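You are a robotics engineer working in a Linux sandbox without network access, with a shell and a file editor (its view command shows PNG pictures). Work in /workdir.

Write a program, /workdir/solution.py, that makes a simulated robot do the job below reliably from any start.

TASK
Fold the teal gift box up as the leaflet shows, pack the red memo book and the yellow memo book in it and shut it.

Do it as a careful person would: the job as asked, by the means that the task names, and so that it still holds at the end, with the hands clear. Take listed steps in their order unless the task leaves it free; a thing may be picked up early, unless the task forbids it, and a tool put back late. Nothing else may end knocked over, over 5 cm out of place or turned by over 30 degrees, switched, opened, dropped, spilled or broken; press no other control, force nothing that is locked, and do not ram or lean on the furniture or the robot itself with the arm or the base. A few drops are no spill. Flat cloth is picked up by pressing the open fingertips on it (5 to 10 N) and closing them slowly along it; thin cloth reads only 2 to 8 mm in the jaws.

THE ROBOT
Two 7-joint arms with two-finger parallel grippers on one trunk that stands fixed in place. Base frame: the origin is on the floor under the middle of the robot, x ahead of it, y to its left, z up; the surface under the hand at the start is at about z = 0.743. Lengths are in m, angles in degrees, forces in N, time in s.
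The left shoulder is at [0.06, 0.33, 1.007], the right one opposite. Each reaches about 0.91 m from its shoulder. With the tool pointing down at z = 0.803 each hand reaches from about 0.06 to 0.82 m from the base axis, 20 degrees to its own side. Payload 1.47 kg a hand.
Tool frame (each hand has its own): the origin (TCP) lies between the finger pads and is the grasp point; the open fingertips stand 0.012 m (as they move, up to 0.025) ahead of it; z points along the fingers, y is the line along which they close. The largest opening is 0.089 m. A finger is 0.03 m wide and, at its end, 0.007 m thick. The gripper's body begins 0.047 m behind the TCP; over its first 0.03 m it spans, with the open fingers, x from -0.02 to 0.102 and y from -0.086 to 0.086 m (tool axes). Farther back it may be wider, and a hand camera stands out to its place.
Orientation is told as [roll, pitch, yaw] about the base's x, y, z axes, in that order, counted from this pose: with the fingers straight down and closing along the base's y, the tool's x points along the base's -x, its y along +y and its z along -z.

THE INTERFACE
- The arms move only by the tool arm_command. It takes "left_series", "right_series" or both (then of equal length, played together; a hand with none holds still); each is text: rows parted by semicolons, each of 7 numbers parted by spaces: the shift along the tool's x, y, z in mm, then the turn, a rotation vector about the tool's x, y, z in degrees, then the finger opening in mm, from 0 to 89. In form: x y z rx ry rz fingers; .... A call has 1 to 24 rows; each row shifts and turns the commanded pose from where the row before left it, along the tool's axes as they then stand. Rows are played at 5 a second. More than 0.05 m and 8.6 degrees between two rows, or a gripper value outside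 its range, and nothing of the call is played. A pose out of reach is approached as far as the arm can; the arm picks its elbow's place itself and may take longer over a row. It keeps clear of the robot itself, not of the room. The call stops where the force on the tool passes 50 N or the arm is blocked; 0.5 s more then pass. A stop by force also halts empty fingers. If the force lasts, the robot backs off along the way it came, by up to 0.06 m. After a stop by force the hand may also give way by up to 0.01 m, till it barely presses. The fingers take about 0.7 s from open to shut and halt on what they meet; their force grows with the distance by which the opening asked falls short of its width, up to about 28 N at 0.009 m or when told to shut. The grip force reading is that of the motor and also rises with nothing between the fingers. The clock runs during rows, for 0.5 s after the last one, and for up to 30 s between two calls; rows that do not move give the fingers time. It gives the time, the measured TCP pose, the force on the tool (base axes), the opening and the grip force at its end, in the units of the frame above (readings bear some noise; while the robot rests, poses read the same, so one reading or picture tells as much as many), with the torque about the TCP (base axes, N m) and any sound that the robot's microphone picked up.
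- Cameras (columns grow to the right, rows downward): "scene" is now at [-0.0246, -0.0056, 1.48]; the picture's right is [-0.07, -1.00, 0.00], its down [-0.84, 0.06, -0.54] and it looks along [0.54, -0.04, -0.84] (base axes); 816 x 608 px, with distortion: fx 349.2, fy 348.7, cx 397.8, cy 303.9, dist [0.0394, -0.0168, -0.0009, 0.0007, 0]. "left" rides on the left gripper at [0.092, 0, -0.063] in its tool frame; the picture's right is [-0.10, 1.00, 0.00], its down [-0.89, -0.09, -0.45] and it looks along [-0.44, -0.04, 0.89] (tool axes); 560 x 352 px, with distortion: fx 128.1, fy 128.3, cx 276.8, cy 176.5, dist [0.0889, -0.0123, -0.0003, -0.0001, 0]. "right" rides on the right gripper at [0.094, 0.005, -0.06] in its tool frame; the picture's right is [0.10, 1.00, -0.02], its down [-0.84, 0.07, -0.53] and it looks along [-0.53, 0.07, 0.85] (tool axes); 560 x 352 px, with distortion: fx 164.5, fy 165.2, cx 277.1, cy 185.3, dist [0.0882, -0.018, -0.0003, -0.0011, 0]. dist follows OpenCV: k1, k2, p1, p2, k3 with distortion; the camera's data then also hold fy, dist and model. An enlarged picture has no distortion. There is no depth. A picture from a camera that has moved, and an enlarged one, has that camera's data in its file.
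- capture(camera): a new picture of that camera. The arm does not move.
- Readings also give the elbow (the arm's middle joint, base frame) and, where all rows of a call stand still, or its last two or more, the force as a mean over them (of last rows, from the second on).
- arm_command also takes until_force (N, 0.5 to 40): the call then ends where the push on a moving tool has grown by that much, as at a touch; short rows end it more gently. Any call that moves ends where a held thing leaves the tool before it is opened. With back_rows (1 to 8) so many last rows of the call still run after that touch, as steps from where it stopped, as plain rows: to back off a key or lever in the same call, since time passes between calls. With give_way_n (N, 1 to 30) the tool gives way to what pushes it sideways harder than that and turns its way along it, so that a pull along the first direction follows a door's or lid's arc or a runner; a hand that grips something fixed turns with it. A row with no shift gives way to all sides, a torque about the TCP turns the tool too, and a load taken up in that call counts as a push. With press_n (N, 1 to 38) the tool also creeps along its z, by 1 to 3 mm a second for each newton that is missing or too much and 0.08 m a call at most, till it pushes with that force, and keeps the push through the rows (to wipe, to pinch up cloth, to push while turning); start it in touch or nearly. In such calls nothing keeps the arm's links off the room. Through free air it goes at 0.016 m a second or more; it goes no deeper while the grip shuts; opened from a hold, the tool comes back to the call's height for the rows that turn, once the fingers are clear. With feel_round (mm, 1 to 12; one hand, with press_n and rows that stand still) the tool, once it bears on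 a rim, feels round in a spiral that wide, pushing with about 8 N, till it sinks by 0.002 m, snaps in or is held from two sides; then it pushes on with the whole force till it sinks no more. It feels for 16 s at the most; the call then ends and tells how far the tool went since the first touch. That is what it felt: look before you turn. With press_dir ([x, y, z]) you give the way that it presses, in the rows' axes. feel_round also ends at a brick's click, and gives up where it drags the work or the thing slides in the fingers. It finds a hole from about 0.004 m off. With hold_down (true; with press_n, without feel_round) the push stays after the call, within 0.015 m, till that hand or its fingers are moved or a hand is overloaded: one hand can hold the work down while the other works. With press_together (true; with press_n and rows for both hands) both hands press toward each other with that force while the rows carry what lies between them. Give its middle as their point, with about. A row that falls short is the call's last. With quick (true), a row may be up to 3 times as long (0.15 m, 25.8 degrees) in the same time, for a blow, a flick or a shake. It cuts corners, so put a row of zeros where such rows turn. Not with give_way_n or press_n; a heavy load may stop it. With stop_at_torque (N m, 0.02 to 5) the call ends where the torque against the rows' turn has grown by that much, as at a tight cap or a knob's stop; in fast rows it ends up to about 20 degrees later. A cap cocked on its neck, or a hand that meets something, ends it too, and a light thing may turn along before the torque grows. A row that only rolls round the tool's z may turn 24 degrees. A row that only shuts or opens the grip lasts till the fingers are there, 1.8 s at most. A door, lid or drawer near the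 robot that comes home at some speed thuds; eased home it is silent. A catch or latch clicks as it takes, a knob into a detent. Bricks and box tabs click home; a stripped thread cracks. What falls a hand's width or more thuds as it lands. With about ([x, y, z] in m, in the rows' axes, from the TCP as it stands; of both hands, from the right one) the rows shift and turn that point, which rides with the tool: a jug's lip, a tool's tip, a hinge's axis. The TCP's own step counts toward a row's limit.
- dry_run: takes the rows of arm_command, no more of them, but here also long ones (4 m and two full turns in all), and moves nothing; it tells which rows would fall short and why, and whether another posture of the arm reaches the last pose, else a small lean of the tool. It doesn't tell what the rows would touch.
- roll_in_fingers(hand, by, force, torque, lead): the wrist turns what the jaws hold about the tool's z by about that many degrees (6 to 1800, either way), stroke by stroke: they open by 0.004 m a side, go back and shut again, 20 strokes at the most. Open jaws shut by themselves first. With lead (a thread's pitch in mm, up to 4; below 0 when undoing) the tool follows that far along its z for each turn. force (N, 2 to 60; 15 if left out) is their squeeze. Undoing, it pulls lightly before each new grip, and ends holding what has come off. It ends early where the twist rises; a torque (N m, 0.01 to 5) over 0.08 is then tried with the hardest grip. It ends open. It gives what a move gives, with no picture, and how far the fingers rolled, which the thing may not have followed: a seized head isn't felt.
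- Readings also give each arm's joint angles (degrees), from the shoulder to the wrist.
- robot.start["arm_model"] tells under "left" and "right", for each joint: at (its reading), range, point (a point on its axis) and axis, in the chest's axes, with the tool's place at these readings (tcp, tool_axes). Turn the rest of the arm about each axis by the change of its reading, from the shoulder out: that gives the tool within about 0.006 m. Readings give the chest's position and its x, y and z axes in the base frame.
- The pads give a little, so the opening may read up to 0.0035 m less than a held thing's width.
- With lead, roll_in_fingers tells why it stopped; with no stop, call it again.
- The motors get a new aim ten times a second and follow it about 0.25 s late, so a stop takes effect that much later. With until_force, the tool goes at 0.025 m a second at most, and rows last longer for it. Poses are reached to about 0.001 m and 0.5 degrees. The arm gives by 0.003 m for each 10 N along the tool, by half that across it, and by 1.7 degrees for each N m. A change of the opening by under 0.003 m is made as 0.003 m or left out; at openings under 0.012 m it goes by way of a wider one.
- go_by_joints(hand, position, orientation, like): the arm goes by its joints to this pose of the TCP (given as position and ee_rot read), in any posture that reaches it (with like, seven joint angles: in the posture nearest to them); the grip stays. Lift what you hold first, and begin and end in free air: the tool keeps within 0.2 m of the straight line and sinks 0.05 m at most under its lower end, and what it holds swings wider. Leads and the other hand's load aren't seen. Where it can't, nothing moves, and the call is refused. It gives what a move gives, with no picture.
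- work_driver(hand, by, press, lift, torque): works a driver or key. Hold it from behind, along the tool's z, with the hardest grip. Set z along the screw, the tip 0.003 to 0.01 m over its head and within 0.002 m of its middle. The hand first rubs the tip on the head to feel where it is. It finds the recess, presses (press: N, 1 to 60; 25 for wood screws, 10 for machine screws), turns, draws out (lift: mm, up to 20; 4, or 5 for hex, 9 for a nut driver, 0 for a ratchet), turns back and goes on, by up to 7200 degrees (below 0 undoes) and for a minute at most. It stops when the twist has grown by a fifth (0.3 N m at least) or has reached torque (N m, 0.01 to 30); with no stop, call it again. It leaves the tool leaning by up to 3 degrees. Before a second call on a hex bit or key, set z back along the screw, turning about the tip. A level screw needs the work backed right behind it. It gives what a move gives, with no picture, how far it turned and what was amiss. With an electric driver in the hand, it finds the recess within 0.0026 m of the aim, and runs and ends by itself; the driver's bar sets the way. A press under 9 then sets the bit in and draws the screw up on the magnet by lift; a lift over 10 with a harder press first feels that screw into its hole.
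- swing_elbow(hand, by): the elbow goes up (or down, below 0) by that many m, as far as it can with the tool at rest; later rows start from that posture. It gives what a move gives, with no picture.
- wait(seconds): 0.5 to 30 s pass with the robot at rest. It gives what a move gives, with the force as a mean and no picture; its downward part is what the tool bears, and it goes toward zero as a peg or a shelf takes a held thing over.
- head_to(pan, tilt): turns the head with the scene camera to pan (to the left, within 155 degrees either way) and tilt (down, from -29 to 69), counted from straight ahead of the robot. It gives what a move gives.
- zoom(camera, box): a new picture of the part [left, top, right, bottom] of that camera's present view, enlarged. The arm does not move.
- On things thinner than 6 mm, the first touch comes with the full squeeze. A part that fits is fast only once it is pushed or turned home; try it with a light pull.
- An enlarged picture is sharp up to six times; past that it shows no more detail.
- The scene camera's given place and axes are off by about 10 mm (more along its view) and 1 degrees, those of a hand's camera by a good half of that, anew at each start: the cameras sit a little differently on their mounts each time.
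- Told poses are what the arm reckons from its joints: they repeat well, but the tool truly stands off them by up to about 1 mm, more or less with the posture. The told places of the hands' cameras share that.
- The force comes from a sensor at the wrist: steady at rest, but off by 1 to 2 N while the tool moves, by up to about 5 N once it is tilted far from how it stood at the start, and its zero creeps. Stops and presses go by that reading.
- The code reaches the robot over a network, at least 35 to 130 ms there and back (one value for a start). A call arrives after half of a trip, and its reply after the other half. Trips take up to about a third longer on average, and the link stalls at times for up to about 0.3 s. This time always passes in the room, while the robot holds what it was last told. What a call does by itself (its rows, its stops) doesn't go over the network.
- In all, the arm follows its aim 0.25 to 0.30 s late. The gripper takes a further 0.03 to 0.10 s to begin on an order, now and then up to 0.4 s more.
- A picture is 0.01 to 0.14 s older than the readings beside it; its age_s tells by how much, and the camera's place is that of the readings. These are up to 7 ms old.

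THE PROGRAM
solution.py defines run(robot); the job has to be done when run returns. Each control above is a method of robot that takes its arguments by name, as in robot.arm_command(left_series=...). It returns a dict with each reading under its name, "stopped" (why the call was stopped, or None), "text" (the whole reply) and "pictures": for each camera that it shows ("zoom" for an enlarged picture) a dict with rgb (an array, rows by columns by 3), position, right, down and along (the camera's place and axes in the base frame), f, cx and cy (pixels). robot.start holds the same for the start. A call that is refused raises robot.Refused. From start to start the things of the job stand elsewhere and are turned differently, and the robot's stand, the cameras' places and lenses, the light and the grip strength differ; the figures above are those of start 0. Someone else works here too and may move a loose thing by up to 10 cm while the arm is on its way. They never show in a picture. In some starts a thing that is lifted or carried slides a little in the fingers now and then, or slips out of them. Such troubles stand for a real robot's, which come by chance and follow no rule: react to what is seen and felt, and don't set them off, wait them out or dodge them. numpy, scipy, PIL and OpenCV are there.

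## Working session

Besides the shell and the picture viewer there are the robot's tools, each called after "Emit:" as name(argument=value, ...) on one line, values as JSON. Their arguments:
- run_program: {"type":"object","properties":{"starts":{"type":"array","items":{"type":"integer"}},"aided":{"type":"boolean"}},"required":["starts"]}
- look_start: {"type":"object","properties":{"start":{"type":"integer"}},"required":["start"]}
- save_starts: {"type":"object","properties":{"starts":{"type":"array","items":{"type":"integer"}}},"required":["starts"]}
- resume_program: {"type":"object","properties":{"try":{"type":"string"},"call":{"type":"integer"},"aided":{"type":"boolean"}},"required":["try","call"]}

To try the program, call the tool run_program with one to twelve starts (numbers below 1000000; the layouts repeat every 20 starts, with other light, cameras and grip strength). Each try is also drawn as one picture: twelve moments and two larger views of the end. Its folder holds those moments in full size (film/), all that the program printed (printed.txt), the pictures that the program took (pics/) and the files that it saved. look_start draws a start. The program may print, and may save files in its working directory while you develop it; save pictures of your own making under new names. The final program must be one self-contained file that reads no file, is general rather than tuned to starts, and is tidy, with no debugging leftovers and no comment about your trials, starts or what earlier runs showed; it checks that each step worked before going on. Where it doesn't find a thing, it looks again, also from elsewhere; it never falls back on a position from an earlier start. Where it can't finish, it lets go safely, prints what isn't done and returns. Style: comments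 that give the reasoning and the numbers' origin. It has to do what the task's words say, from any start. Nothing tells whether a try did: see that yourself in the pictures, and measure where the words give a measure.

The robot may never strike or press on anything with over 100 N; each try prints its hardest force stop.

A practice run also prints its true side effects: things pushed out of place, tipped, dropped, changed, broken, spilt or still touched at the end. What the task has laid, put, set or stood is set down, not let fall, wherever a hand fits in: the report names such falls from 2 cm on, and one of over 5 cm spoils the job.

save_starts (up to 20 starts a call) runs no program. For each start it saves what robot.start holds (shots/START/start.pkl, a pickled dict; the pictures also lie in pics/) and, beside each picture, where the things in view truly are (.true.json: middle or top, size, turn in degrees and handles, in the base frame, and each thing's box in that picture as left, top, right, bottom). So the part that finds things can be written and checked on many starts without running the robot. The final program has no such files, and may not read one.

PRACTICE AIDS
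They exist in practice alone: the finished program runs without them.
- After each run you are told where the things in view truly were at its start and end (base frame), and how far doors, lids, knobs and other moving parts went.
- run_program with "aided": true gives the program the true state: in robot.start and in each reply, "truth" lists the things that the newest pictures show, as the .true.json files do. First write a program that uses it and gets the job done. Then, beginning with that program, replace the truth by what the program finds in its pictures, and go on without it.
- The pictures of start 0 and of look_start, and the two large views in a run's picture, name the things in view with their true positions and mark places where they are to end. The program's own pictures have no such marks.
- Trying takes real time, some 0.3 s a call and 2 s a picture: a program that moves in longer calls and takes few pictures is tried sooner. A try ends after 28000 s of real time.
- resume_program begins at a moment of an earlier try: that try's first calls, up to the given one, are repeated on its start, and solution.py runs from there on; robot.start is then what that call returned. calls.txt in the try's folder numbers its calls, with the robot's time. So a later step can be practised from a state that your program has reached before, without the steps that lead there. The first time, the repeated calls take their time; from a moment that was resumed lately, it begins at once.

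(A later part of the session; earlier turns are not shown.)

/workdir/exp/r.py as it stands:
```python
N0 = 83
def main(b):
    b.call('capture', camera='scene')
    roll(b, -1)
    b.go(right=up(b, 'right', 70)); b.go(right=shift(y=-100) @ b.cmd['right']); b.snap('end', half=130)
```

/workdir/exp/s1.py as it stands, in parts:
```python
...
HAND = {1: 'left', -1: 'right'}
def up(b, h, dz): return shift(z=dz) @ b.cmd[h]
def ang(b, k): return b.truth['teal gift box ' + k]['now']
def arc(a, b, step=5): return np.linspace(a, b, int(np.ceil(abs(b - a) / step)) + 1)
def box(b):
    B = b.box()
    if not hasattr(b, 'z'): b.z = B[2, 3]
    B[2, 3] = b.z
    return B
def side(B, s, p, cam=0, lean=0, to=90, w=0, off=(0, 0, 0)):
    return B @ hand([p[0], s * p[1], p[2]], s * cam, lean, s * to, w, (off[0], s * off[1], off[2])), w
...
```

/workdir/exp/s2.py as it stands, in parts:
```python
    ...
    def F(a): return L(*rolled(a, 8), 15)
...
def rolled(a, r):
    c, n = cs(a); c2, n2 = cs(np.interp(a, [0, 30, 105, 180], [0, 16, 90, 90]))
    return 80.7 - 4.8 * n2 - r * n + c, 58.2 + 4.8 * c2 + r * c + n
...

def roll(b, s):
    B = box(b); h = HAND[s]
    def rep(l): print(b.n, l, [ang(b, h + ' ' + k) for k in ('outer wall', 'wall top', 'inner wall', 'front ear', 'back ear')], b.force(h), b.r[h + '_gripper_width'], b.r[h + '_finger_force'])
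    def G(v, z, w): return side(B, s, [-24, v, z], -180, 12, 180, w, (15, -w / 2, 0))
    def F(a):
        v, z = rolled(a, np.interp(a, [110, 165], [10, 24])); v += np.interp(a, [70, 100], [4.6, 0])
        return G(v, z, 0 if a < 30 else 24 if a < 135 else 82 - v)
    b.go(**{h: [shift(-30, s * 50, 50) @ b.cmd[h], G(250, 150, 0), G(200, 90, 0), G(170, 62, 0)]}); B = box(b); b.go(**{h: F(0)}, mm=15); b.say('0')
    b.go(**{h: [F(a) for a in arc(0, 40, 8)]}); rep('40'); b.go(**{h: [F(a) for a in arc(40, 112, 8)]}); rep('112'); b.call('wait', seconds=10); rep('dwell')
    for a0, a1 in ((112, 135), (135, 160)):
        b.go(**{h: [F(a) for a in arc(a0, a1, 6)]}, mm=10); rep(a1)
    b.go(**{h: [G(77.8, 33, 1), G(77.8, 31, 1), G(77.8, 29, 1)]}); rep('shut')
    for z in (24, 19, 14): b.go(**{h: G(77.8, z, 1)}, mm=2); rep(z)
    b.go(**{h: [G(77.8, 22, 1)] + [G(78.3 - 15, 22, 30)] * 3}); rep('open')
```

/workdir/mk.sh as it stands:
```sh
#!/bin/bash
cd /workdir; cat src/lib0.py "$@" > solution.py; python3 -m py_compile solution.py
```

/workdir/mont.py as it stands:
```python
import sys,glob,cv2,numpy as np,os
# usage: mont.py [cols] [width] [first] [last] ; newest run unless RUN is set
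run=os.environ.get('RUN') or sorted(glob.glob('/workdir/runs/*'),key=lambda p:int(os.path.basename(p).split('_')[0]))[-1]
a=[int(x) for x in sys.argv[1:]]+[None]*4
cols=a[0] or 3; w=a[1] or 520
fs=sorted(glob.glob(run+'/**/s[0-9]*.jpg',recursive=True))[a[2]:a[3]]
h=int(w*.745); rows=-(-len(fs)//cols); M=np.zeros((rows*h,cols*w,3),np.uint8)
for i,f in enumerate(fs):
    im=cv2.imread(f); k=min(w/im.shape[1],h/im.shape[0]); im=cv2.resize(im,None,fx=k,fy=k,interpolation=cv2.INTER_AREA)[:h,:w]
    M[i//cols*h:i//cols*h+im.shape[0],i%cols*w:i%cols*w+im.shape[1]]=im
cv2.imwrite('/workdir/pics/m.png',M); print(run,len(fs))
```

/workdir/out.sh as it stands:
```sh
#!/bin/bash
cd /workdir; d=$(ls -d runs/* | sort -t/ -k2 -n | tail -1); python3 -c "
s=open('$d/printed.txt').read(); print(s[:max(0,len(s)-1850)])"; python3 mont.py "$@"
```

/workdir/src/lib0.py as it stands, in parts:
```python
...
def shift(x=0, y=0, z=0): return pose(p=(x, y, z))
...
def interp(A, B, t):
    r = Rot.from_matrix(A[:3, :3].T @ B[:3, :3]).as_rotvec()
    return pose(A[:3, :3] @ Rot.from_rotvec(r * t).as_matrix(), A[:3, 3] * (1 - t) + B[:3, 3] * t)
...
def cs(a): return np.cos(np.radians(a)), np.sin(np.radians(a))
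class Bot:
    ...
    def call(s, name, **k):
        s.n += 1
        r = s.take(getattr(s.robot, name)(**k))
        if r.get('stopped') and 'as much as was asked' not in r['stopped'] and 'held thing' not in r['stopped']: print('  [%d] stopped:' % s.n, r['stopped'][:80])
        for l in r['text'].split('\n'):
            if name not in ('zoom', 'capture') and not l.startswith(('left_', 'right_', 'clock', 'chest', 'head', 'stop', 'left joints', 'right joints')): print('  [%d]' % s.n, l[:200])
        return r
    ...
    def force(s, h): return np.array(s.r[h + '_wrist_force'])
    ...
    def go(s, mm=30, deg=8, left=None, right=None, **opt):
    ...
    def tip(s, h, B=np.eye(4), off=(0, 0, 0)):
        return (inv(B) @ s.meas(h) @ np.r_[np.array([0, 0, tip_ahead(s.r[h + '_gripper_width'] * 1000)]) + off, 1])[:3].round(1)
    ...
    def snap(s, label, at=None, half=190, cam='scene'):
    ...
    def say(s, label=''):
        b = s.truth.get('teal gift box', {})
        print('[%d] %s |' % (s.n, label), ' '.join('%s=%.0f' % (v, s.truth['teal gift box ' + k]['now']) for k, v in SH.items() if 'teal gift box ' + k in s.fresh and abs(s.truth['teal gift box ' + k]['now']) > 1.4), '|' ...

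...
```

Emit:
resume_program(try="040_start12", call=83, aided=true)

```text
start 12: the program ran to its end; ended at 270 s after 19 calls; force stops 0; side effects: gift box is still touched; gift box left front ear is still touched; gift box left back ear is still touched; gift box left side is still touched; picture: runs/041_start12/film.png
truly, at the start (base frame, m): teal gift box middle [0.437, 0.099, 0.736], turned -86.0 degrees; red memo book middle [0.435, -0.299, 0.753], turned -137.0 degrees; teal gift box inside top [0.441, 0.099, 0.737], turned -86.0 degrees; yellow memo book middle [0.467, -0.211, 0.753], turned -166.0 degrees; stock board middle [0.452, -0.254, 0.74], turned -19.0 degrees; teal gift box left outer wall middle [0.428, 0.208, 0.736], turned to -0.0 degrees (shut 90.0, open 0.0); teal gift box left wall top middle [0.426, 0.239, 0.736], turned to 0.0 degrees (shut 90.0, open 0.0); teal gift box left back ear middle [0.509, 0.206, 0.736], turned to 0.0 degrees (shut 90.0, open 0.0); teal gift box left front ear middle [0.349, 0.194, 0.736], turned to -0.0 degrees (shut 90.0, open 0.0); teal gift box back wall middle [0.518, 0.105, 0.736], turned to -0.0 degrees (shut 90.0, open 0.0); teal gift box front wall middle [0.355, 0.093, 0.736], turned to 0.0 degrees (shut 90.0, open 0.0); teal gift box left inner wall middle [0.424, 0.269, 0.736], turned to 0.0 degrees (shut 90.0, open 0.0); teal gift box left lid wing middle [0.594, 0.204, 0.736], turned to 0.0 degrees (shut 90.0, open 0.0); teal gift box right outer wall middle [0.445, -0.01, 0.736], turned to -0.0 degrees (shut 90.0, open 0.0); teal gift box lid middle [0.599, 0.111, 0.736], turned to -0.0 degrees (shut 90.0, open 0.0); teal gift box right back ear middle [0.524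, 0.003, 0.736], turned to 0.0 degrees (shut 90.0, open 0.0)
truly, at the end (base frame, m): teal gift box middle [0.456, 0.108, 0.736], turned -87.0 degrees; red memo book middle [0.435, -0.299, 0.753], turned -137.0 degrees; teal gift box inside top [0.46, 0.108, 0.737], turned -87.0 degrees; yellow memo book middle [0.467, -0.211, 0.753], turned -166.0 degrees; teal gift box left front ear middle [0.422, 0.184, 0.762], turned to 91.1 degrees (shut 90.0, open 0.0); teal gift box left back ear middle [0.48, 0.187, 0.762], turned to 91.2 degrees (shut 90.0, open 0.0); teal gift box left outer wall middle [0.449, 0.217, 0.736], turned to 0.0 degrees (shut 90.0, open 0.0); teal gift box left wall top middle [0.447, 0.248, 0.736], turned to -0.2 degrees (shut 90.0, open 0.0); teal gift box front wall middle [0.403, 0.105, 0.764], turned to 91.9 degrees (shut 90.0, open 0.0); teal gift box right inner wall middle [0.462, -0.001, 0.812], turned to 8.8 degrees (shut 90.0, open 0.0); teal gift box left inner wall middle [0.445, 0.278, 0.736], turned to 0.4 degrees (shut 90.0, open 0.0); teal gift box back wall middle [0.508, 0.111, 0.765], turned to 91.7 degrees (shut 90.0, open 0.0); teal gift box right wall top middle [0.462, -0.008, 0.783], turned to 46.0 degrees (shut 90.0, open 0.0); teal gift box left lid wing middle [0.504, 0.205, 0.847], turned to 0.1 degrees (shut 90.0, open 0.0); teal gift box right lid wing middle [0.515, 0.018, 0.847], turned to 0.4 degrees (shut 90.0, open 0.0); teal gift box lid middle [0.509, 0.111, 0.845], turned to -3.9 degrees (shut 90.0, open 0.0)
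truly, parts that move: teal gift box left outer wall turns from 90 (shut) to 0 (open) degrees: -0 at the start, -0.1 to 11.2 on the way, 0 at the end; teal gift box left wall top turns from 90 (shut) to 0 (open) degrees: 0 at the start, -0.5 to 1.4 on the way, -0.2 at the end; teal gift box left back ear turns from 90 (shut) to 0 (open) degrees: 0 at the start, 0 to 91.2 on the way, 91.2 at the end; teal gift box left front ear turns from 90 (shut) to 0 (open) degrees: -0 at the start, -0 to 91.1 on the way, 91.1 at the end; teal gift box back wall turns from 90 (shut) to 0 (open) degrees: -0 at the start, -0 to 91.9 on the way, 91.7 at the end; teal gift box front wall turns from 90 (shut) to 0 (open) degrees: 0 at the start, 0 to 91.9 on the way, 91.9 at the end; teal gift box left inner wall turns from 90 (shut) to 0 (open) degrees: 0 at the start, 0 to 1 on the way, 0.4 at the end; teal gift box left lid wing turns from 90 (shut) to 0 (open) degrees: 0 at the start, 0 to 0.1 on the way, 0.1 at the end
[87] 0 | F=92 RO=87 RT=9 RI=10 LFE=91 RFE=89 LBE=91 RBE=89 RW=-3 | 455 109 736 -87.0 0 L -4 12 29 R -0 -1 0
88 40 [90.1, 14.9, 17.7, 89.6, 89.6] [ 0.7 -1.5  1.7] 0.0237 0.0
89 112 [90.4, 35.9, 21.4, 89.9, 89.9] [ 1.  -0.4  5.8] 0.0253 0.2
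90 dwell [90.3, 39.4, 19.1, 89.8, 89.8] [ 0.8 -0.3  5.2] 0.0253 0.3
91 135 [89.9, 53.8, 17.5, 89.5, 89.5] [ 0.  -0.6  6. ] 0.0208 1.2
92 160 [89.9, 69.8, 12.0, 89.5, 89.5] [-1.7 -1.3 18.6] 0.0221 22.1
  [93] right off by 14.9 mm 0.8 deg [ 0.   1.2 22.9]
93 shut [87.1, 82.3, 10.8, 89.4, 89.4] [ 0.   1.2 22.9] 0.0259 20.9
  [94] right off by 16.1 mm 1.0 deg [ 1.9  3.  22.2]
94 24 [87.0, 82.2, 11.1, 89.4, 89.4] [ 1.9  3.  22.2] 0.0291 19.6
  [95] right off by 13.9 mm 0.9 deg [ 3.9  5.6 16.4]
95 19 [86.5, 82.4, 11.1, 89.4, 89.4] [ 3.9  5.6 16.4] 0.0333 17.8
  [96] right off by 13.3 mm 0.7 deg [ 3.4  3.3 17.7]
96 14 [85.7, 78.3, 18.5, 89.4, 89.4] [ 3.4  3.3 17.7] 0.0339 16.2
98 open [85.6, 82.4, 12.3, 89.4, 89.4] [1.3 3.3 7.7] 0.0339 3.4
[102] end | F=92 B=92 RT=46 RI=9 LFE=91 LBE=91 LID=-4 | 456 108 736 -87.0 0 L -4 10 32 R -0 0 0
```

```bash
cd /workdir && python3 - <<'E'
s=open('/workdir/exp/s2.py').read()
s=s.replace("    b.go(**{h: [shift(-30, s * 50, 50) @ b.cmd[h], G(250, 150, 0), G(200, 90, 0), G(170, 62, 0)]}); B = box(b); b.go(**{h: F(0)}, mm=15); b.say('0')",
"""    L = lambda v, z, lean: side(B, s, [-15, v, z], -90, lean, off=(15, 0, 0))
    b.go(**{h: [L(200, 70, 40), L(150, 55, 45), L(125, 55, 42), L(100, 67, 25)] + [L(*rolled(a, 8), 15) for a in arc(0, 75, 8)]}, mm=12); b.say('pre')
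    b.go(**{h: [L(90, 72, 15), L(160, 70, 15), G(170, 90, 24), G(150, 62, 24)]}); B = box(b); b.go(**{h: F(30)}, mm=15); b.say('0')""")
s=s.replace("b.go(**{h: [F(a) for a in arc(0, 40, 8)]}); rep('40'); ","").replace("0 if a < 30 else ","")
open('/workdir/exp/s2.py','w').write(s)
E
./mk.sh exp/s1.py exp/s2.py exp/r.py
```

```text
(no output)
```

Emit:
resume_program(try="040_start12", call=83, aided=true)

```text
start 12: the program ran to its end; ended at 263 s after 12 calls; force stops 1, the hardest at 54 N; side effects: gift box is still touched; gift box left front ear is still touched; gift box left back ear is still touched; gift box right inner is still touched; gift box left side is still touched; picture: runs/042_start12/film.png
truly, at the start (base frame, m): teal gift box middle [0.437, 0.099, 0.736], turned -86.0 degrees; red memo book middle [0.435, -0.299, 0.753], turned -137.0 degrees; teal gift box inside top [0.441, 0.099, 0.737], turned -86.0 degrees; yellow memo book middle [0.467, -0.211, 0.753], turned -166.0 degrees; stock board middle [0.452, -0.254, 0.74], turned -19.0 degrees; teal gift box left outer wall middle [0.428, 0.208, 0.736], turned to -0.0 degrees (shut 90.0, open 0.0); teal gift box left wall top middle [0.426, 0.239, 0.736], turned to 0.0 degrees (shut 90.0, open 0.0); teal gift box left back ear middle [0.509, 0.206, 0.736], turned to 0.0 degrees (shut 90.0, open 0.0); teal gift box left front ear middle [0.349, 0.194, 0.736], turned to -0.0 degrees (shut 90.0, open 0.0); teal gift box back wall middle [0.518, 0.105, 0.736], turned to -0.0 degrees (shut 90.0, open 0.0); teal gift box front wall middle [0.355, 0.093, 0.736], turned to 0.0 degrees (shut 90.0, open 0.0); teal gift box left inner wall middle [0.424, 0.269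, 0.736], turned to 0.0 degrees (shut 90.0, open 0.0); teal gift box left lid wing middle [0.594, 0.204, 0.736], turned to 0.0 degrees (shut 90.0, open 0.0); teal gift box right outer wall middle [0.445, -0.01, 0.736], turned to -0.0 degrees (shut 90.0, open 0.0); teal gift box lid middle [0.599, 0.111, 0.736], turned to -0.0 degrees (shut 90.0, open 0.0); teal gift box right back ear middle [0.524, 0.003, 0.736], turned to 0.0 degrees (shut 90.0, open 0.0)
truly, at the end (base frame, m): teal gift box middle [0.454, 0.105, 0.736], turned -87.0 degrees; red memo book middle [0.435, -0.299, 0.753], turned -137.0 degrees; teal gift box inside top [0.458, 0.105, 0.737], turned -87.0 degrees; yellow memo book middle [0.467, -0.211, 0.753], turned -166.0 degrees; teal gift box left front ear middle [0.42, 0.181, 0.762], turned to 90.5 degrees (shut 90.0, open 0.0); teal gift box right inner wall middle [0.459, 0.019, 0.791], turned to 66.1 degrees (shut 90.0, open 0.0); teal gift box left back ear middle [0.479, 0.185, 0.762], turned to 90.6 degrees (shut 90.0, open 0.0); teal gift box left outer wall middle [0.448, 0.214, 0.736], turned to 0.0 degrees (shut 90.0, open 0.0); teal gift box right wall top middle [0.461, -0.009, 0.784], turned to 51.1 degrees (shut 90.0, open 0.0); teal gift box right lid wing middle [0.498, 0.029, 0.849], turned to 74.8 degrees (shut 90.0, open 0.0); teal gift box right front ear middle [0.428, 0.03, 0.762], turned to 103.8 degrees (shut 90.0, open 0.0); teal gift box right outer wall middle [0.46, 0.007, 0.759], turned to 53.1 degrees (shut 90.0, open 0.0); teal gift box left wall top middle [0.446, 0.245, 0.736], turned to -0.2 degrees (shut 90.0, open 0.0); teal gift box right back ear middle [0.488, 0.034, 0.762], turned to 103.8 degrees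 (shut 90.0, open 0.0); teal gift box front wall middle [0.402, 0.102, 0.764], turned to 91.6 degrees (shut 90.0, open 0.0); teal gift box left inner wall middle [0.444, 0.275, 0.736], turned to 0.4 degrees (shut 90.0, open 0.0)
truly, parts that move: teal gift box left outer wall turns from 90 (shut) to 0 (open) degrees: -0 at the start, -0 to 3.5 on the way, 0 at the end; teal gift box left wall top turns from 90 (shut) to 0 (open) degrees: 0 at the start, -0.2 to 0 on the way, -0.2 at the end; teal gift box left back ear turns from 90 (shut) to 0 (open) degrees: 0 at the start, 0 to 90.7 on the way, 90.6 at the end; teal gift box left front ear turns from 90 (shut) to 0 (open) degrees: -0 at the start, -0 to 90.7 on the way, 90.5 at the end; teal gift box back wall turns from 90 (shut) to 0 (open) degrees: -0 at the start, -0 to 91.9 on the way, 91.9 at the end; teal gift box front wall turns from 90 (shut) to 0 (open) degrees: 0 at the start, 0 to 91.9 on the way, 91.6 at the end; teal gift box left inner wall turns from 90 (shut) to 0 (open) degrees: 0 at the start, 0 to 0.4 on the way, 0.4 at the end; teal gift box left lid wing turns from 90 (shut) to 0 (open) degrees: 0 at the start, 0 to 0.1 on the way, 0.1 at the end
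[86] pre | F=92 RO=91 RT=15 RI=-11 LFE=90 RFE=90 LBE=91 RBE=94 RW=91 | 454 105 736 -86.0 0 L -6 6 29 R -1 -18 10
[88] 0 | F=92 RO=47 RT=30 RI=65 LFE=90 RFE=90 LBE=90 RBE=89 RW=86 | 454 104 736 -87.0 0 L -6 4 28 R -1 -1 2
89 112 [44.4, 39.4, 75.5, 88.4, 88.4] [-0.9 -8.   7.5] 0.0259 2.1
90 dwell [47.9, 39.0, 80.2, 88.5, 88.5] [ 0.7 -1.5  3.4] 0.0243 0.0
91 135 [49.0, 39.6, 79.4, 96.5, 96.2] [ -3.4 -14.8  23. ] 0.0211 7.1
  [92] right off by 18.3 mm 1.2 deg [ -6.8 -20.8  42.7]
92 160 [49.0, 49.6, 69.3, 105.9, 105.4] [ -6.8 -20.8  42.7] 0.0189 11.7
  [93] stopped: stopped in row 2 (right hand): the force on the tool passed its limit at 54 N (t
[95] FAIL | F=92 RO=53 RT=51 RI=66 LFE=90 RFE=104 LBE=91 RBE=104 RW=75 | 454 105 736 -87.0 0 L -3 1 6 R 0 -3 6
HALT stopped in row 2 (right hand): the force on the tool passed its limit at 54 N (the readings are from after the stop); the commanded pose is now the measured one
```

```bash
cd /workdir && sed -i 's/b.go(\*\*{h: \[L(200, 70, 40), L(150, 55, 45)/b.go(**{h: [side(B, s, [-90, 210, 110], 0, 52), side(B, s, [-90, 210, 90], -90, 40), L(200, 70, 40), L(150, 55, 45)/' exp/s2.py && ./mk.sh exp/s1.py exp/s2.py exp/r.py
```

```text
(no output)
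```

Emit:
resume_program(try="040_start12", call=83, aided=true)

```text
start 12: the program ran to its end; ended at 267 s after 13 calls; force stops 1, the hardest at 59 N; side effects: gift box is still touched; gift box left front ear is still touched; gift box left back ear is still touched; gift box right inner is still touched; gift box left side is still touched; picture: runs/043_start12/film.png
truly, at the start (base frame, m): teal gift box middle [0.437, 0.099, 0.736], turned -86.0 degrees; red memo book middle [0.435, -0.299, 0.753], turned -137.0 degrees; teal gift box inside top [0.441, 0.099, 0.737], turned -86.0 degrees; yellow memo book middle [0.467, -0.211, 0.753], turned -166.0 degrees; stock board middle [0.452, -0.254, 0.74], turned -19.0 degrees; teal gift box left outer wall middle [0.428, 0.208, 0.736], turned to -0.0 degrees (shut 90.0, open 0.0); teal gift box left wall top middle [0.426, 0.239, 0.736], turned to 0.0 degrees (shut 90.0, open 0.0); teal gift box left back ear middle [0.509, 0.206, 0.736], turned to 0.0 degrees (shut 90.0, open 0.0); teal gift box left front ear middle [0.349, 0.194, 0.736], turned to -0.0 degrees (shut 90.0, open 0.0); teal gift box back wall middle [0.518, 0.105, 0.736], turned to -0.0 degrees (shut 90.0, open 0.0); teal gift box front wall middle [0.355, 0.093, 0.736], turned to 0.0 degrees (shut 90.0, open 0.0); teal gift box left inner wall middle [0.424, 0.269, 0.736], turned to 0.0 degrees (shut 90.0, open 0.0); teal gift box left lid wing middle [0.594, 0.204, 0.736], turned to 0.0 degrees (shut 90.0, open 0.0); teal gift box right outer wall middle [0.445, -0.01, 0.736], turned to -0.0 degrees (shut 90.0, open 0.0); teal gift box lid middle [0.599, 0.111, 0.736], turned to -0.0 degrees (shut 90.0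, open 0.0); teal gift box right back ear middle [0.524, 0.003, 0.736], turned to 0.0 degrees (shut 90.0, open 0.0)
truly, at the end (base frame, m): teal gift box middle [0.454, 0.105, 0.736], turned -86.0 degrees; red memo book middle [0.435, -0.299, 0.753], turned -137.0 degrees; teal gift box inside top [0.458, 0.105, 0.737], turned -86.0 degrees; yellow memo book middle [0.467, -0.211, 0.753], turned -166.0 degrees; teal gift box left front ear middle [0.42, 0.181, 0.762], turned to 90.5 degrees (shut 90.0, open 0.0); teal gift box right inner wall middle [0.46, 0.013, 0.789], turned to 92.3 degrees (shut 90.0, open 0.0); teal gift box left back ear middle [0.479, 0.185, 0.762], turned to 90.6 degrees (shut 90.0, open 0.0); teal gift box left outer wall middle [0.447, 0.214, 0.736], turned to 0.0 degrees (shut 90.0, open 0.0); teal gift box right wall top middle [0.462, -0.013, 0.782], turned to 27.0 degrees (shut 90.0, open 0.0); teal gift box right front ear middle [0.428, 0.033, 0.762], turned to 112.0 degrees (shut 90.0, open 0.0); teal gift box right lid wing middle [0.502, 0.023, 0.849], turned to 53.1 degrees (shut 90.0, open 0.0); teal gift box right outer wall middle [0.461, 0.006, 0.758], turned to 49.2 degrees (shut 90.0, open 0.0); teal gift box left wall top middle [0.445, 0.245, 0.736], turned to -0.2 degrees (shut 90.0, open 0.0); teal gift box right back ear middle [0.49, 0.038, 0.762], turned to 112.0 degrees (shut 90.0, open 0.0); teal gift box front wall middle [0.402, 0.102, 0.764], turned to 91.5 degrees (shut 90.0, open 0.0); teal gift box left inner wall middle [0.444, 0.275, 0.736], turned to 0.4 degrees (shut 90.0, open 0.0)
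truly, parts that move: teal gift box left outer wall turns from 90 (shut) to 0 (open) degrees: -0 at the start, -0 to 0.7 on the way, 0 at the end; teal gift box left wall top turns from 90 (shut) to 0 (open) degrees: 0 at the start, -0.2 to 0 on the way, -0.2 at the end; teal gift box left back ear turns from 90 (shut) to 0 (open) degrees: 0 at the start, 0 to 90.7 on the way, 90.6 at the end; teal gift box left front ear turns from 90 (shut) to 0 (open) degrees: -0 at the start, -0 to 90.5 on the way, 90.5 at the end; teal gift box back wall turns from 90 (shut) to 0 (open) degrees: -0 at the start, -0 to 91.9 on the way, 91.9 at the end; teal gift box front wall turns from 90 (shut) to 0 (open) degrees: 0 at the start, 0 to 91.9 on the way, 91.5 at the end; teal gift box left inner wall turns from 90 (shut) to 0 (open) degrees: 0 at the start, 0 to 0.4 on the way, 0.4 at the end; teal gift box left lid wing turns from 90 (shut) to 0 (open) degrees: 0 at the start, 0 to 0.1 on the way, 0.1 at the end
[87] pre | F=92 RO=91 RT=15 RI=-11 LFE=90 RFE=90 LBE=91 RBE=95 RW=91 | 454 104 736 -86.0 0 L -7 6 30 R -2 -19 11
[89] 0 | F=92 RO=47 RT=29 RI=74 LFE=90 RFE=88 LBE=91 RBE=88 RW=98 | 454 104 736 -86.0 0 L -6 5 30 R 0 -2 1
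90 112 [43.2, 29.0, 92.0, 88.4, 88.4] [-0.2 -1.3  3. ] 0.025 0.1
91 dwell [43.6, 27.3, 93.5, 88.4, 88.4] [ 0.  -1.3  3.1] 0.0243 0.1
92 135 [44.7, 27.3, 93.4, 100.3, 99.9] [ -4.9 -15.1  22.9] 0.0211 5.9
  [93] right off by 18.2 mm 1.4 deg [ -7.5 -19.8  42.2]
93 160 [45.6, 27.8, 92.8, 110.6, 110.1] [ -7.5 -19.8  42.2] 0.0176 10.6
  [94] stopped: stopped in row 2 (right hand): the force on the tool passed its limit at 59 N (t
[96] FAIL | F=92 RO=49 RT=27 RI=92 LFE=90 RFE=112 LBE=91 RBE=112 RW=53 | 454 105 736 -86.0 0 L -2 2 6 R -1 -5 7
HALT stopped in row 2 (right hand): the force on the tool passed its limit at 59 N (the readings are from after the stop); the commanded pose is now the measured one
```

```bash
cd /workdir
cat >> exp/s2.py <<'E'
def lid_back(b):
    B = box(b)
    W = lambda u, v, z: side(B, -1, [u, v, z], 0, 52, off=(15, 0, 0))
    b.go(right=[W(40, 190, 130), W(40, 90, 130)] + [W(53.6 + 70 * cs(a)[1], 90, 57.7 + 70 * cs(a)[0]) for a in arc(0, 42, 7)]); b.call('wait', seconds=3); b.snap('back')
    b.go(right=[W(45, 90, 130), W(45, 190, 130)]); b.snap('rest')
E
sed -i 's/    roll(b, -1)/    lid_back(b); roll(b, -1)/' exp/r.py; ./mk.sh exp/s1.py exp/s2.py exp/r.py
```

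```text
(no output)
```

Emit:
resume_program(try="040_start12", call=83, aided=true)

```text
start 12: the program ran to its end; ended at 286 s after 25 calls; force stops 0; side effects: gift box is still touched; gift box left front ear is still touched; gift box left back ear is still touched; gift box left side is still touched; picture: runs/044_start12/film.png
truly, at the start (base frame, m): teal gift box middle [0.437, 0.099, 0.736], turned -86.0 degrees; red memo book middle [0.435, -0.299, 0.753], turned -137.0 degrees; teal gift box inside top [0.441, 0.099, 0.737], turned -86.0 degrees; yellow memo book middle [0.467, -0.211, 0.753], turned -166.0 degrees; stock board middle [0.452, -0.254, 0.74], turned -19.0 degrees; teal gift box left outer wall middle [0.428, 0.208, 0.736], turned to -0.0 degrees (shut 90.0, open 0.0); teal gift box left wall top middle [0.426, 0.239, 0.736], turned to 0.0 degrees (shut 90.0, open 0.0); teal gift box left back ear middle [0.509, 0.206, 0.736], turned to 0.0 degrees (shut 90.0, open 0.0); teal gift box left front ear middle [0.349, 0.194, 0.736], turned to -0.0 degrees (shut 90.0, open 0.0); teal gift box back wall middle [0.518, 0.105, 0.736], turned to -0.0 degrees (shut 90.0, open 0.0); teal gift box front wall middle [0.355, 0.093, 0.736], turned to 0.0 degrees (shut 90.0, open 0.0); teal gift box left inner wall middle [0.424, 0.269, 0.736], turned to 0.0 degrees (shut 90.0, open 0.0); teal gift box left lid wing middle [0.594, 0.204, 0.736], turned to 0.0 degrees (shut 90.0, open 0.0); teal gift box right outer wall middle [0.445, -0.01, 0.736], turned to -0.0 degrees (shut 90.0, open 0.0); teal gift box lid middle [0.599, 0.111, 0.736], turned to -0.0 degrees (shut 90.0, open 0.0); teal gift box right back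 ear middle [0.524, 0.003, 0.736], turned to 0.0 degrees (shut 90.0, open 0.0)
truly, at the end (base frame, m): teal gift box middle [0.452, 0.102, 0.736], turned -87.0 degrees; red memo book middle [0.435, -0.299, 0.753], turned -137.0 degrees; teal gift box inside top [0.456, 0.102, 0.737], turned -87.0 degrees; yellow memo book middle [0.467, -0.211, 0.753], turned -166.0 degrees; teal gift box left front ear middle [0.419, 0.179, 0.762], turned to 90.3 degrees (shut 90.0, open 0.0); teal gift box left back ear middle [0.478, 0.182, 0.762], turned to 90.2 degrees (shut 90.0, open 0.0); teal gift box left outer wall middle [0.447, 0.212, 0.736], turned to 0.0 degrees (shut 90.0, open 0.0); teal gift box left wall top middle [0.446, 0.242, 0.736], turned to -0.2 degrees (shut 90.0, open 0.0); teal gift box right inner wall middle [0.457, -0.001, 0.81], turned to 14.3 degrees (shut 90.0, open 0.0); teal gift box front wall middle [0.4, 0.1, 0.764], turned to 91.6 degrees (shut 90.0, open 0.0); teal gift box right wall top middle [0.458, -0.014, 0.783], turned to 51.5 degrees (shut 90.0, open 0.0); teal gift box left inner wall middle [0.444, 0.273, 0.736], turned to 0.4 degrees (shut 90.0, open 0.0); teal gift box back wall middle [0.505, 0.105, 0.765], turned to 91.6 degrees (shut 90.0, open 0.0); teal gift box left lid wing middle [0.519, 0.199, 0.843], turned to 0.0 degrees (shut 90.0, open 0.0); teal gift box right lid wing middle [0.529, 0.012, 0.843], turned to -1.3 degrees (shut 90.0, open 0.0); teal gift box right outer wall middle [0.457, 0.003, 0.758], turned to 50.8 degrees (shut 90.0, open 0.0)
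truly, parts that move: teal gift box left outer wall turns from 90 (shut) to 0 (open) degrees: -0 at the start, -0 to 0.1 on the way, 0 at the end; teal gift box left wall top turns from 90 (shut) to 0 (open) degrees: 0 at the start, -0.2 to 0 on the way, -0.2 at the end; teal gift box left back ear turns from 90 (shut) to 0 (open) degrees: 0 at the start, 0 to 90.5 on the way, 90.2 at the end; teal gift box left front ear turns from 90 (shut) to 0 (open) degrees: -0 at the start, -0 to 90.4 on the way, 90.3 at the end; teal gift box back wall turns from 90 (shut) to 0 (open) degrees: -0 at the start, -0 to 91.9 on the way, 91.6 at the end; teal gift box front wall turns from 90 (shut) to 0 (open) degrees: 0 at the start, 0 to 91.9 on the way, 91.6 at the end; teal gift box left inner wall turns from 90 (shut) to 0 (open) degrees: 0 at the start, 0 to 0.4 on the way, 0.4 at the end; teal gift box left lid wing turns from 90 (shut) to 0 (open) degrees: 0 at the start, 0 to 0.1 on the way, 0 at the end
[88] back | F=92 B=92 LFE=90 LBE=90 RBE=88 LID=-45 RW=-9 | 452 103 736 -87.0 0 L -8 2 28 R -1 0 1
[90] rest | F=92 B=92 LFE=90 LBE=90 LID=-23 | 452 103 736 -87.0 0 L -8 3 29 R 0 0 0
[93] pre | F=92 RO=90 RT=60 RI=9 LFE=90 RFE=90 LBE=90 RBE=90 | 452 103 736 -87.0 0 L -7 3 29 R -0 -3 3
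[95] 0 | F=92 RO=89 RT=34 RI=3 LFE=90 RFE=90 LBE=90 RBE=90 | 452 103 736 -87.0 0 L -6 2 30 R 0 -0 0
96 112 [90.2, 71.8, 17.0, 89.7, 89.7] [1.1 0.2 5.6] 0.0243 0.4
97 dwell [89.2, 77.2, 15.5, 89.5, 89.5] [ 1.1 -0.2  4.6] 0.0243 0.4
98 135 [89.3, 77.4, 15.3, 89.5, 89.5] [-2.7 -7.3 17.4] 0.0237 12.8
99 160 [90.4, 68.4, 13.9, 89.9, 89.9] [-0.9 -8.3 21.4] 0.0221 17.1
  [100] right off by 15.6 mm 0.7 deg [ 0.4 -3.9 27.7]
100 shut [90.2, 70.2, 20.1, 89.7, 89.7] [ 0.4 -3.9 27.7] 0.025 21.4
  [101] right off by 13.8 mm 0.7 deg [ 3.4  2.9 19.5]
101 24 [90.0, 72.0, 23.5, 89.5, 89.5] [ 3.4  2.9 19.5] 0.0304 18.6
  [102] right off by 12.9 mm 0.7 deg [ 5.7  4.1 16.7]
102 19 [89.6, 76.0, 24.1, 89.5, 89.5] [ 5.7  4.1 16.7] 0.0333 17.7
103 14 [87.9, 92.8, 29.5, 89.4, 89.4] [ 5.8  3.1 12.8] 0.0336 16.4
105 open [87.6, 92.7, 24.0, 89.4, 89.4] [-1.2  1.3  6. ] 0.0339 4.3
[108] end | F=92 B=92 RO=51 RT=52 RI=14 LFE=90 LBE=90 | 452 102 736 -87.0 0 L -7 3 31 R -0 0 0
```

```bash
cd /workdir && ./out.sh 3 500
```

```text
/workdir/runs/044_start12 3
```

View /workdir/pics/m.png

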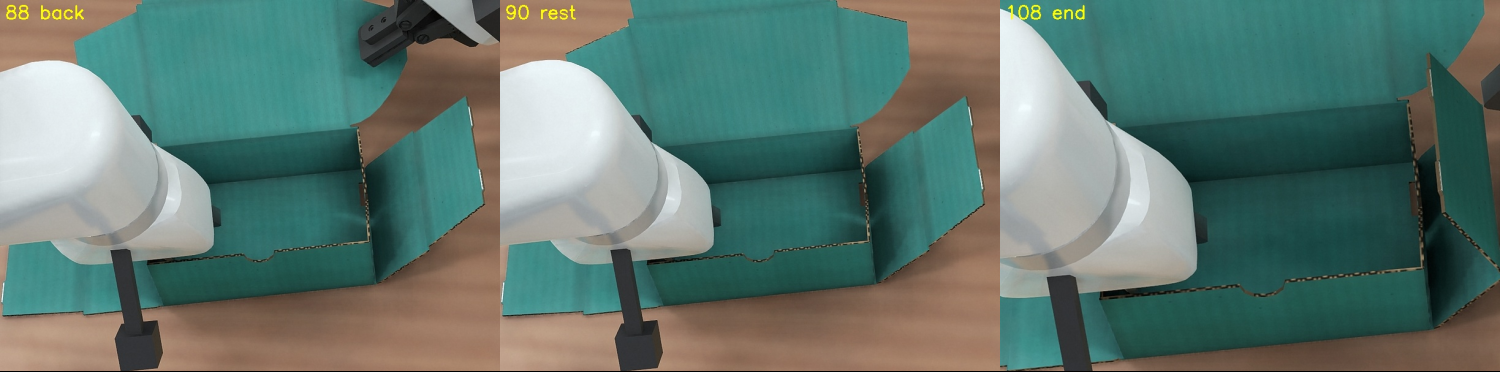

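```bash
cd /workdir && cat > exp/r.py <<'E'
N0 = 98
def main(b):
    b.call('capture', camera='scene'); B = box(b); w = b.r['right_gripper_width'] * 1000
    print(b.tip('right', B, (15, w / 2, 0)), b.tip('right', B, (15, -w / 2, 0)), b.r['right_moment'], b.force('right'))
    for k in ('outer wall', 'wall top', 'inner wall'): print(b.truth.get('teal gift box right ' + k))
    at = B @ [-10, -72, 58, 1]
    b.snap('r', at, 50, 'right'); b.snap('l', at, 60, 'left')
E
./mk.sh exp/s1.py exp/s2.py exp/r.py
```

```text
(no output)
```

Emit:
resume_program(try="044_start12", call=98, aided=true)

```text
start 12: the program ran to its end; ended at 273 s after 5 calls; force stops 0; side effects: gift box is still touched; gift box left front ear is still touched; gift box left back ear is still touched; gift box right side is still touched; gift box right inner is still touched; gift box left side is still touched; picture: runs/045_start12/film.png
truly, at the start (base frame, m): teal gift box middle [0.437, 0.099, 0.736], turned -86.0 degrees; red memo book middle [0.435, -0.299, 0.753], turned -137.0 degrees; teal gift box inside top [0.441, 0.099, 0.737], turned -86.0 degrees; yellow memo book middle [0.467, -0.211, 0.753], turned -166.0 degrees; stock board middle [0.452, -0.254, 0.74], turned -19.0 degrees; teal gift box left outer wall middle [0.428, 0.208, 0.736], turned to -0.0 degrees (shut 90.0, open 0.0); teal gift box left wall top middle [0.426, 0.239, 0.736], turned to 0.0 degrees (shut 90.0, open 0.0); teal gift box left back ear middle [0.509, 0.206, 0.736], turned to 0.0 degrees (shut 90.0, open 0.0); teal gift box left front ear middle [0.349, 0.194, 0.736], turned to -0.0 degrees (shut 90.0, open 0.0); teal gift box back wall middle [0.518, 0.105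, 0.736], turned to -0.0 degrees (shut 90.0, open 0.0); teal gift box front wall middle [0.355, 0.093, 0.736], turned to 0.0 degrees (shut 90.0, open 0.0); teal gift box left inner wall middle [0.424, 0.269, 0.736], turned to 0.0 degrees (shut 90.0, open 0.0); teal gift box left lid wing middle [0.594, 0.204, 0.736], turned to 0.0 degrees (shut 90.0, open 0.0); teal gift box right outer wall middle [0.445, -0.01, 0.736], turned to -0.0 degrees (shut 90.0, open 0.0); teal gift box lid middle [0.599, 0.111, 0.736], turned to -0.0 degrees (shut 90.0, open 0.0); teal gift box right back ear middle [0.524, 0.003, 0.736], turned to 0.0 degrees (shut 90.0, open 0.0)
truly, at the end (base frame, m): teal gift box middle [0.453, 0.102, 0.736], turned -87.0 degrees; red memo book middle [0.435, -0.299, 0.753], turned -137.0 degrees; teal gift box inside top [0.457, 0.103, 0.737], turned -87.0 degrees; yellow memo book middle [0.467, -0.211, 0.753], turned -166.0 degrees; teal gift box left front ear middle [0.419, 0.179, 0.762], turned to 90.3 degrees (shut 90.0, open 0.0); teal gift box right wall top middle [0.457, 0.024, 0.794], turned to 77.3 degrees (shut 90.0, open 0.0); teal gift box right inner wall middle [0.455, 0.054, 0.793], turned to 15.3 degrees (shut 90.0, open 0.0); teal gift box left back ear middle [0.478, 0.182, 0.762], turned to 90.4 degrees (shut 90.0, open 0.0); teal gift box left outer wall middle [0.447, 0.212, 0.736], turned to 0.0 degrees (shut 90.0, open 0.0); teal gift box right outer wall middle [0.457, 0.021, 0.765], turned to 89.3 degrees (shut 90.0, open 0.0); teal gift box right front ear middle [0.428, 0.022, 0.762], turned to 89.5 degrees (shut 90.0, open 0.0); teal gift box left wall top middle [0.445, 0.243, 0.736], turned to -0.2 degrees (shut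 90.0, open 0.0); teal gift box right back ear middle [0.486, 0.025, 0.762], turned to 89.5 degrees (shut 90.0, open 0.0); teal gift box front wall middle [0.4, 0.1, 0.764], turned to 91.9 degrees (shut 90.0, open 0.0); teal gift box right lid wing middle [0.529, 0.013, 0.843], turned to -1.3 degrees (shut 90.0, open 0.0); teal gift box left inner wall middle [0.444, 0.273, 0.736], turned to 0.4 degrees (shut 90.0, open 0.0)
truly, parts that move: teal gift box left outer wall turns from 90 (shut) to 0 (open) degrees: -0 at the start, -0 to 0.1 on the way, 0 at the end; teal gift box left wall top turns from 90 (shut) to 0 (open) degrees: 0 at the start, -0.2 to 0 on the way, -0.2 at the end; teal gift box left back ear turns from 90 (shut) to 0 (open) degrees: 0 at the start, 0 to 90.5 on the way, 90.4 at the end; teal gift box left front ear turns from 90 (shut) to 0 (open) degrees: -0 at the start, -0 to 90.4 on the way, 90.3 at the end; teal gift box back wall turns from 90 (shut) to 0 (open) degrees: -0 at the start, -0 to 91.9 on the way, 91.9 at the end; teal gift box front wall turns from 90 (shut) to 0 (open) degrees: 0 at the start, 0 to 91.9 on the way, 91.9 at the end; teal gift box left inner wall turns from 90 (shut) to 0 (open) degrees: 0 at the start, 0 to 0.4 on the way, 0.4 at the end; teal gift box left lid wing turns from 90 (shut) to 0 (open) degrees: 0 at the start, 0 to 0.1 on the way, 0.1 at the end
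[-24.6 -60.1  54.3] [-24.5 -83.8  54.4] [-0.17, 0.28, 0.01] [-2.7 -7.3 17.4]
{'name': 'teal gift box right outer wall', 'centre': [0.457, 0.021, 0.765], 'moves': 'turns', 'axis': [-1.0, -0.05, 0.0], 'pivot': [0.457, 0.022, 0.736], 'now': 89.3, 'shut_open': [90.0, 0.0]}
{'name': 'teal gift box right wall top', 'centre': [0.457, 0.023, 0.794], 'moves': 'turns', 'axis': [-1.0, -0.05, 0.0], 'pivot': [0.457, 0.021, 0.793], 'now': 77.4, 'shut_open': [90.0, 0.0]}
{'name': 'teal gift box right inner wall', 'centre': [0.455, 0.054, 0.793], 'handles': [[0.454, 0.074, 0.793]], 'moves': 'turns', 'axis': [-1.0, -0.05, 0.0], 'pivot': [0.457, 0.026, 0.794], 'now': 15.3, 'shut_open': [90.0, 0.0]}
[101] r | F=92 RO=89 RT=77 RI=15 LFE=90 RFE=90 LBE=90 RBE=90 | 453 102 736 -87.0 0 L -6 2 28 R -3 -7 17
[103] l | F=92 RO=89 RT=77 RI=15 LFE=90 RFE=90 LBE=90 RBE=90 | 453 102 736 -87.0 0 L -6 2 28 R -3 -7 17
```

```bash
cd /workdir && ./out.sh 2 700
```

```text
/workdir/runs/045_start12 2
```

View /workdir/pics/m.png

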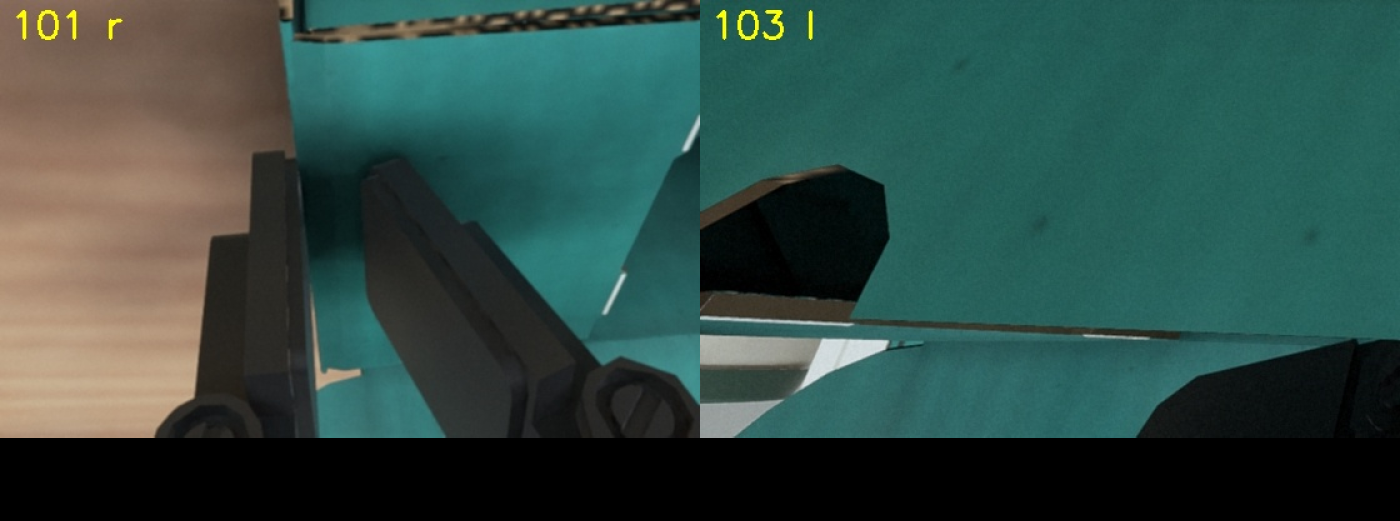

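```bash
cd /workdir
python3 - <<'E'
s=open('/workdir/exp/s2.py').read()
a=s.index('def roll('); e=s.index('def lid_back')
s=s[:a]+'''def roll(b, s):
    B = box(b); h = HAND[s]
    def rep(l): print(b.n, l, [ang(b, h + ' ' + k) for k in ('outer wall', 'wall top', 'inner wall')], b.force(h), b.r[h + '_gripper_width'], b.r[h + '_finger_force'])
    def G(v, z, w): return side(B, s, [-15, v, z], -180, 8, 180, w, (15, -w / 2, 0))
    def C(a):
        v, z = rolled(a, np.interp(a, [50, 90], [10, 15.5])); return G(v + 4.6, z, 0)
    def F(a):
        v, z = rolled(a, np.interp(a, [90, 160], [30, 34])); return G(v, z, np.interp(a, [100, 115], [87, 82.5]) - v)
    b.go(**{h: [side(B, s, [-40, 230, 130], 0, 30), G(220, 110, 0), G(200, 90, 0), G(170, 62, 0)]})
    b.go(**{h: [C(a) for a in arc(0, 48, 8)]}, mm=15); rep('48')
    b.go(**{h: [C(a) for a in arc(48, 90, 8)] + [G(65, 54.5, 0)]}, mm=3); rep('top'); b.call('wait', seconds=10); rep('dwell')
    b.go(**{h: [G(65, 63, 0), G(48, 68, 0)] + [G(48, 68, w) for w in (14, 22, 30, 38, 41)]}); rep('open')
    for a0, a1 in ((80, 135), (135, 160)):
        b.go(**{h: [F(a) for a in arc(a0, a1, 6)]}, mm=10); rep(a1)
    b.go(**{h: [G(77.8, 24, 1)] * 3}); rep('shut')
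    for z in (19, 14): b.go(**{h: G(77.8, z, 1)}, mm=2); rep(z)
    b.go(**{h: [G(77.8, 22, 1)] + [G(78.3 - 15, 22, 30)] * 3}); rep('open')
'''+s[e:]
open('/workdir/exp/s2.py','w').write(s)
E
sed -i 's/lid_back(b); //; s/N0 = 83/N0 = 90/' exp/r.py; ./mk.sh exp/s1.py exp/s2.py exp/r.py
```

```text
(no output)
```

Emit:
resume_program(try="044_start12", call=90, aided=true)

```text
start 12: the program ran to its end; ended at 240 s after 5 calls; force stops 0; side effects: gift box is still touched; gift box left front ear is still touched; gift box left back ear is still touched; gift box left side is still touched; picture: runs/046_start12/film.png
truly, at the start (base frame, m): teal gift box middle [0.437, 0.099, 0.736], turned -86.0 degrees; red memo book middle [0.435, -0.299, 0.753], turned -137.0 degrees; teal gift box inside top [0.441, 0.099, 0.737], turned -86.0 degrees; yellow memo book middle [0.467, -0.211, 0.753], turned -166.0 degrees; stock board middle [0.452, -0.254, 0.74], turned -19.0 degrees; teal gift box left outer wall middle [0.428, 0.208, 0.736], turned to -0.0 degrees (shut 90.0, open 0.0); teal gift box left wall top middle [0.426, 0.239, 0.736], turned to 0.0 degrees (shut 90.0, open 0.0); teal gift box left back ear middle [0.509, 0.206, 0.736], turned to 0.0 degrees (shut 90.0, open 0.0); teal gift box left front ear middle [0.349, 0.194, 0.736], turned to -0.0 degrees (shut 90.0, open 0.0); teal gift box back wall middle [0.518, 0.105, 0.736], turned to -0.0 degrees (shut 90.0, open 0.0); teal gift box front wall middle [0.355, 0.093, 0.736], turned to 0.0 degrees (shut 90.0, open 0.0); teal gift box left inner wall middle [0.424, 0.269, 0.736], turned to 0.0 degrees (shut 90.0, open 0.0); teal gift box left lid wing middle [0.594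, 0.204, 0.736], turned to 0.0 degrees (shut 90.0, open 0.0); teal gift box right outer wall middle [0.445, -0.01, 0.736], turned to -0.0 degrees (shut 90.0, open 0.0); teal gift box lid middle [0.599, 0.111, 0.736], turned to -0.0 degrees (shut 90.0, open 0.0); teal gift box right back ear middle [0.524, 0.003, 0.736], turned to 0.0 degrees (shut 90.0, open 0.0)
truly, at the end (base frame, m): teal gift box middle [0.452, 0.103, 0.736], turned -87.0 degrees; red memo book middle [0.435, -0.299, 0.753], turned -137.0 degrees; teal gift box inside top [0.456, 0.103, 0.737], turned -87.0 degrees; yellow memo book middle [0.467, -0.211, 0.753], turned -166.0 degrees; teal gift box left front ear middle [0.419, 0.179, 0.762], turned to 90.4 degrees (shut 90.0, open 0.0); teal gift box left back ear middle [0.477, 0.182, 0.762], turned to 90.5 degrees (shut 90.0, open 0.0); teal gift box left outer wall middle [0.446, 0.212, 0.736], turned to 0.0 degrees (shut 90.0, open 0.0); teal gift box left wall top middle [0.444, 0.243, 0.736], turned to -0.2 degrees (shut 90.0, open 0.0); teal gift box front wall middle [0.4, 0.1, 0.764], turned to 91.9 degrees (shut 90.0, open 0.0); teal gift box left inner wall middle [0.443, 0.273, 0.736], turned to 0.4 degrees (shut 90.0, open 0.0); teal gift box back wall middle [0.504, 0.106, 0.765], turned to 91.9 degrees (shut 90.0, open 0.0); teal gift box right inner wall middle [0.46, -0.04, 0.801], turned to 0.8 degrees (shut 90.0, open 0.0); teal gift box left lid wing middle [0.518, 0.2, 0.843], turned to 0.1 degrees (shut 90.0, open 0.0); teal gift box right lid wing middle [0.528, 0.013, 0.843], turned to -1.3 degrees (shut 90.0, open 0.0); teal gift box right wall top middle [0.459, -0.019, 0.779], turned to 0.9 degrees (shut 90.0,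 open 0.0); teal gift box lid middle [0.522, 0.107, 0.842], turned to -22.9 degrees (shut 90.0, open 0.0)
truly, parts that move: teal gift box left outer wall turns from 90 (shut) to 0 (open) degrees: -0 at the start, -0 to -0 on the way, 0 at the end; teal gift box left wall top turns from 90 (shut) to 0 (open) degrees: 0 at the start, -0.2 to 0 on the way, -0.2 at the end; teal gift box left back ear turns from 90 (shut) to 0 (open) degrees: 0 at the start, 0 to 90.5 on the way, 90.5 at the end; teal gift box left front ear turns from 90 (shut) to 0 (open) degrees: -0 at the start, -0 to 90.4 on the way, 90.4 at the end; teal gift box back wall turns from 90 (shut) to 0 (open) degrees: -0 at the start, -0 to 91.9 on the way, 91.9 at the end; teal gift box front wall turns from 90 (shut) to 0 (open) degrees: 0 at the start, 0 to 91.9 on the way, 91.9 at the end; teal gift box left inner wall turns from 90 (shut) to 0 (open) degrees: 0 at the start, 0 to 0.4 on the way, 0.4 at the end; teal gift box left lid wing turns from 90 (shut) to 0 (open) degrees: 0 at the start, 0 to 0.1 on the way, 0.1 at the end
[  43.2 -189.8  129.7] [  43.2 -189.8  129.7] [-0.05, 0.02, 0.03] [0.2 0.  0.4]
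None
{'name': 'teal gift box right wall top', 'centre': [0.459, -0.019, 0.779], 'moves': 'turns', 'axis': [-1.0, -0.06, 0.0], 'pivot': [0.459, -0.018, 0.777], 'now': 0.9, 'shut_open': [90.0, 0.0]}
{'name': 'teal gift box right inner wall', 'centre': [0.46, -0.04, 0.801], 'handles': [[0.461, -0.053, 0.816]], 'moves': 'turns', 'axis': [-1.0, -0.06, 0.0], 'pivot': [0.459, -0.021, 0.781], 'now': 0.8, 'shut_open': [90.0, 0.0]}
[101] r | F=92 B=92 LFE=90 LBE=90 LID=-23 | 452 103 736 -87.0 0 L -8 3 29 R 0 0 0
[103] l | F=92 B=92 LFE=90 LBE=90 LID=-23 | 452 103 736 -87.0 0 L -8 3 29 R 0 0 0
```

```bash
cd /workdir && cat > exp/r.py <<'E'
N0 = 90
def main(b):
    b.call('capture', camera='scene')
    roll(b, -1)
    b.go(right=up(b, 'right', 70)); b.go(right=shift(y=-100) @ b.cmd['right']); b.snap('end', half=130)
E
./mk.sh exp/s1.py exp/s2.py exp/r.py
```

```text
(no output)
```

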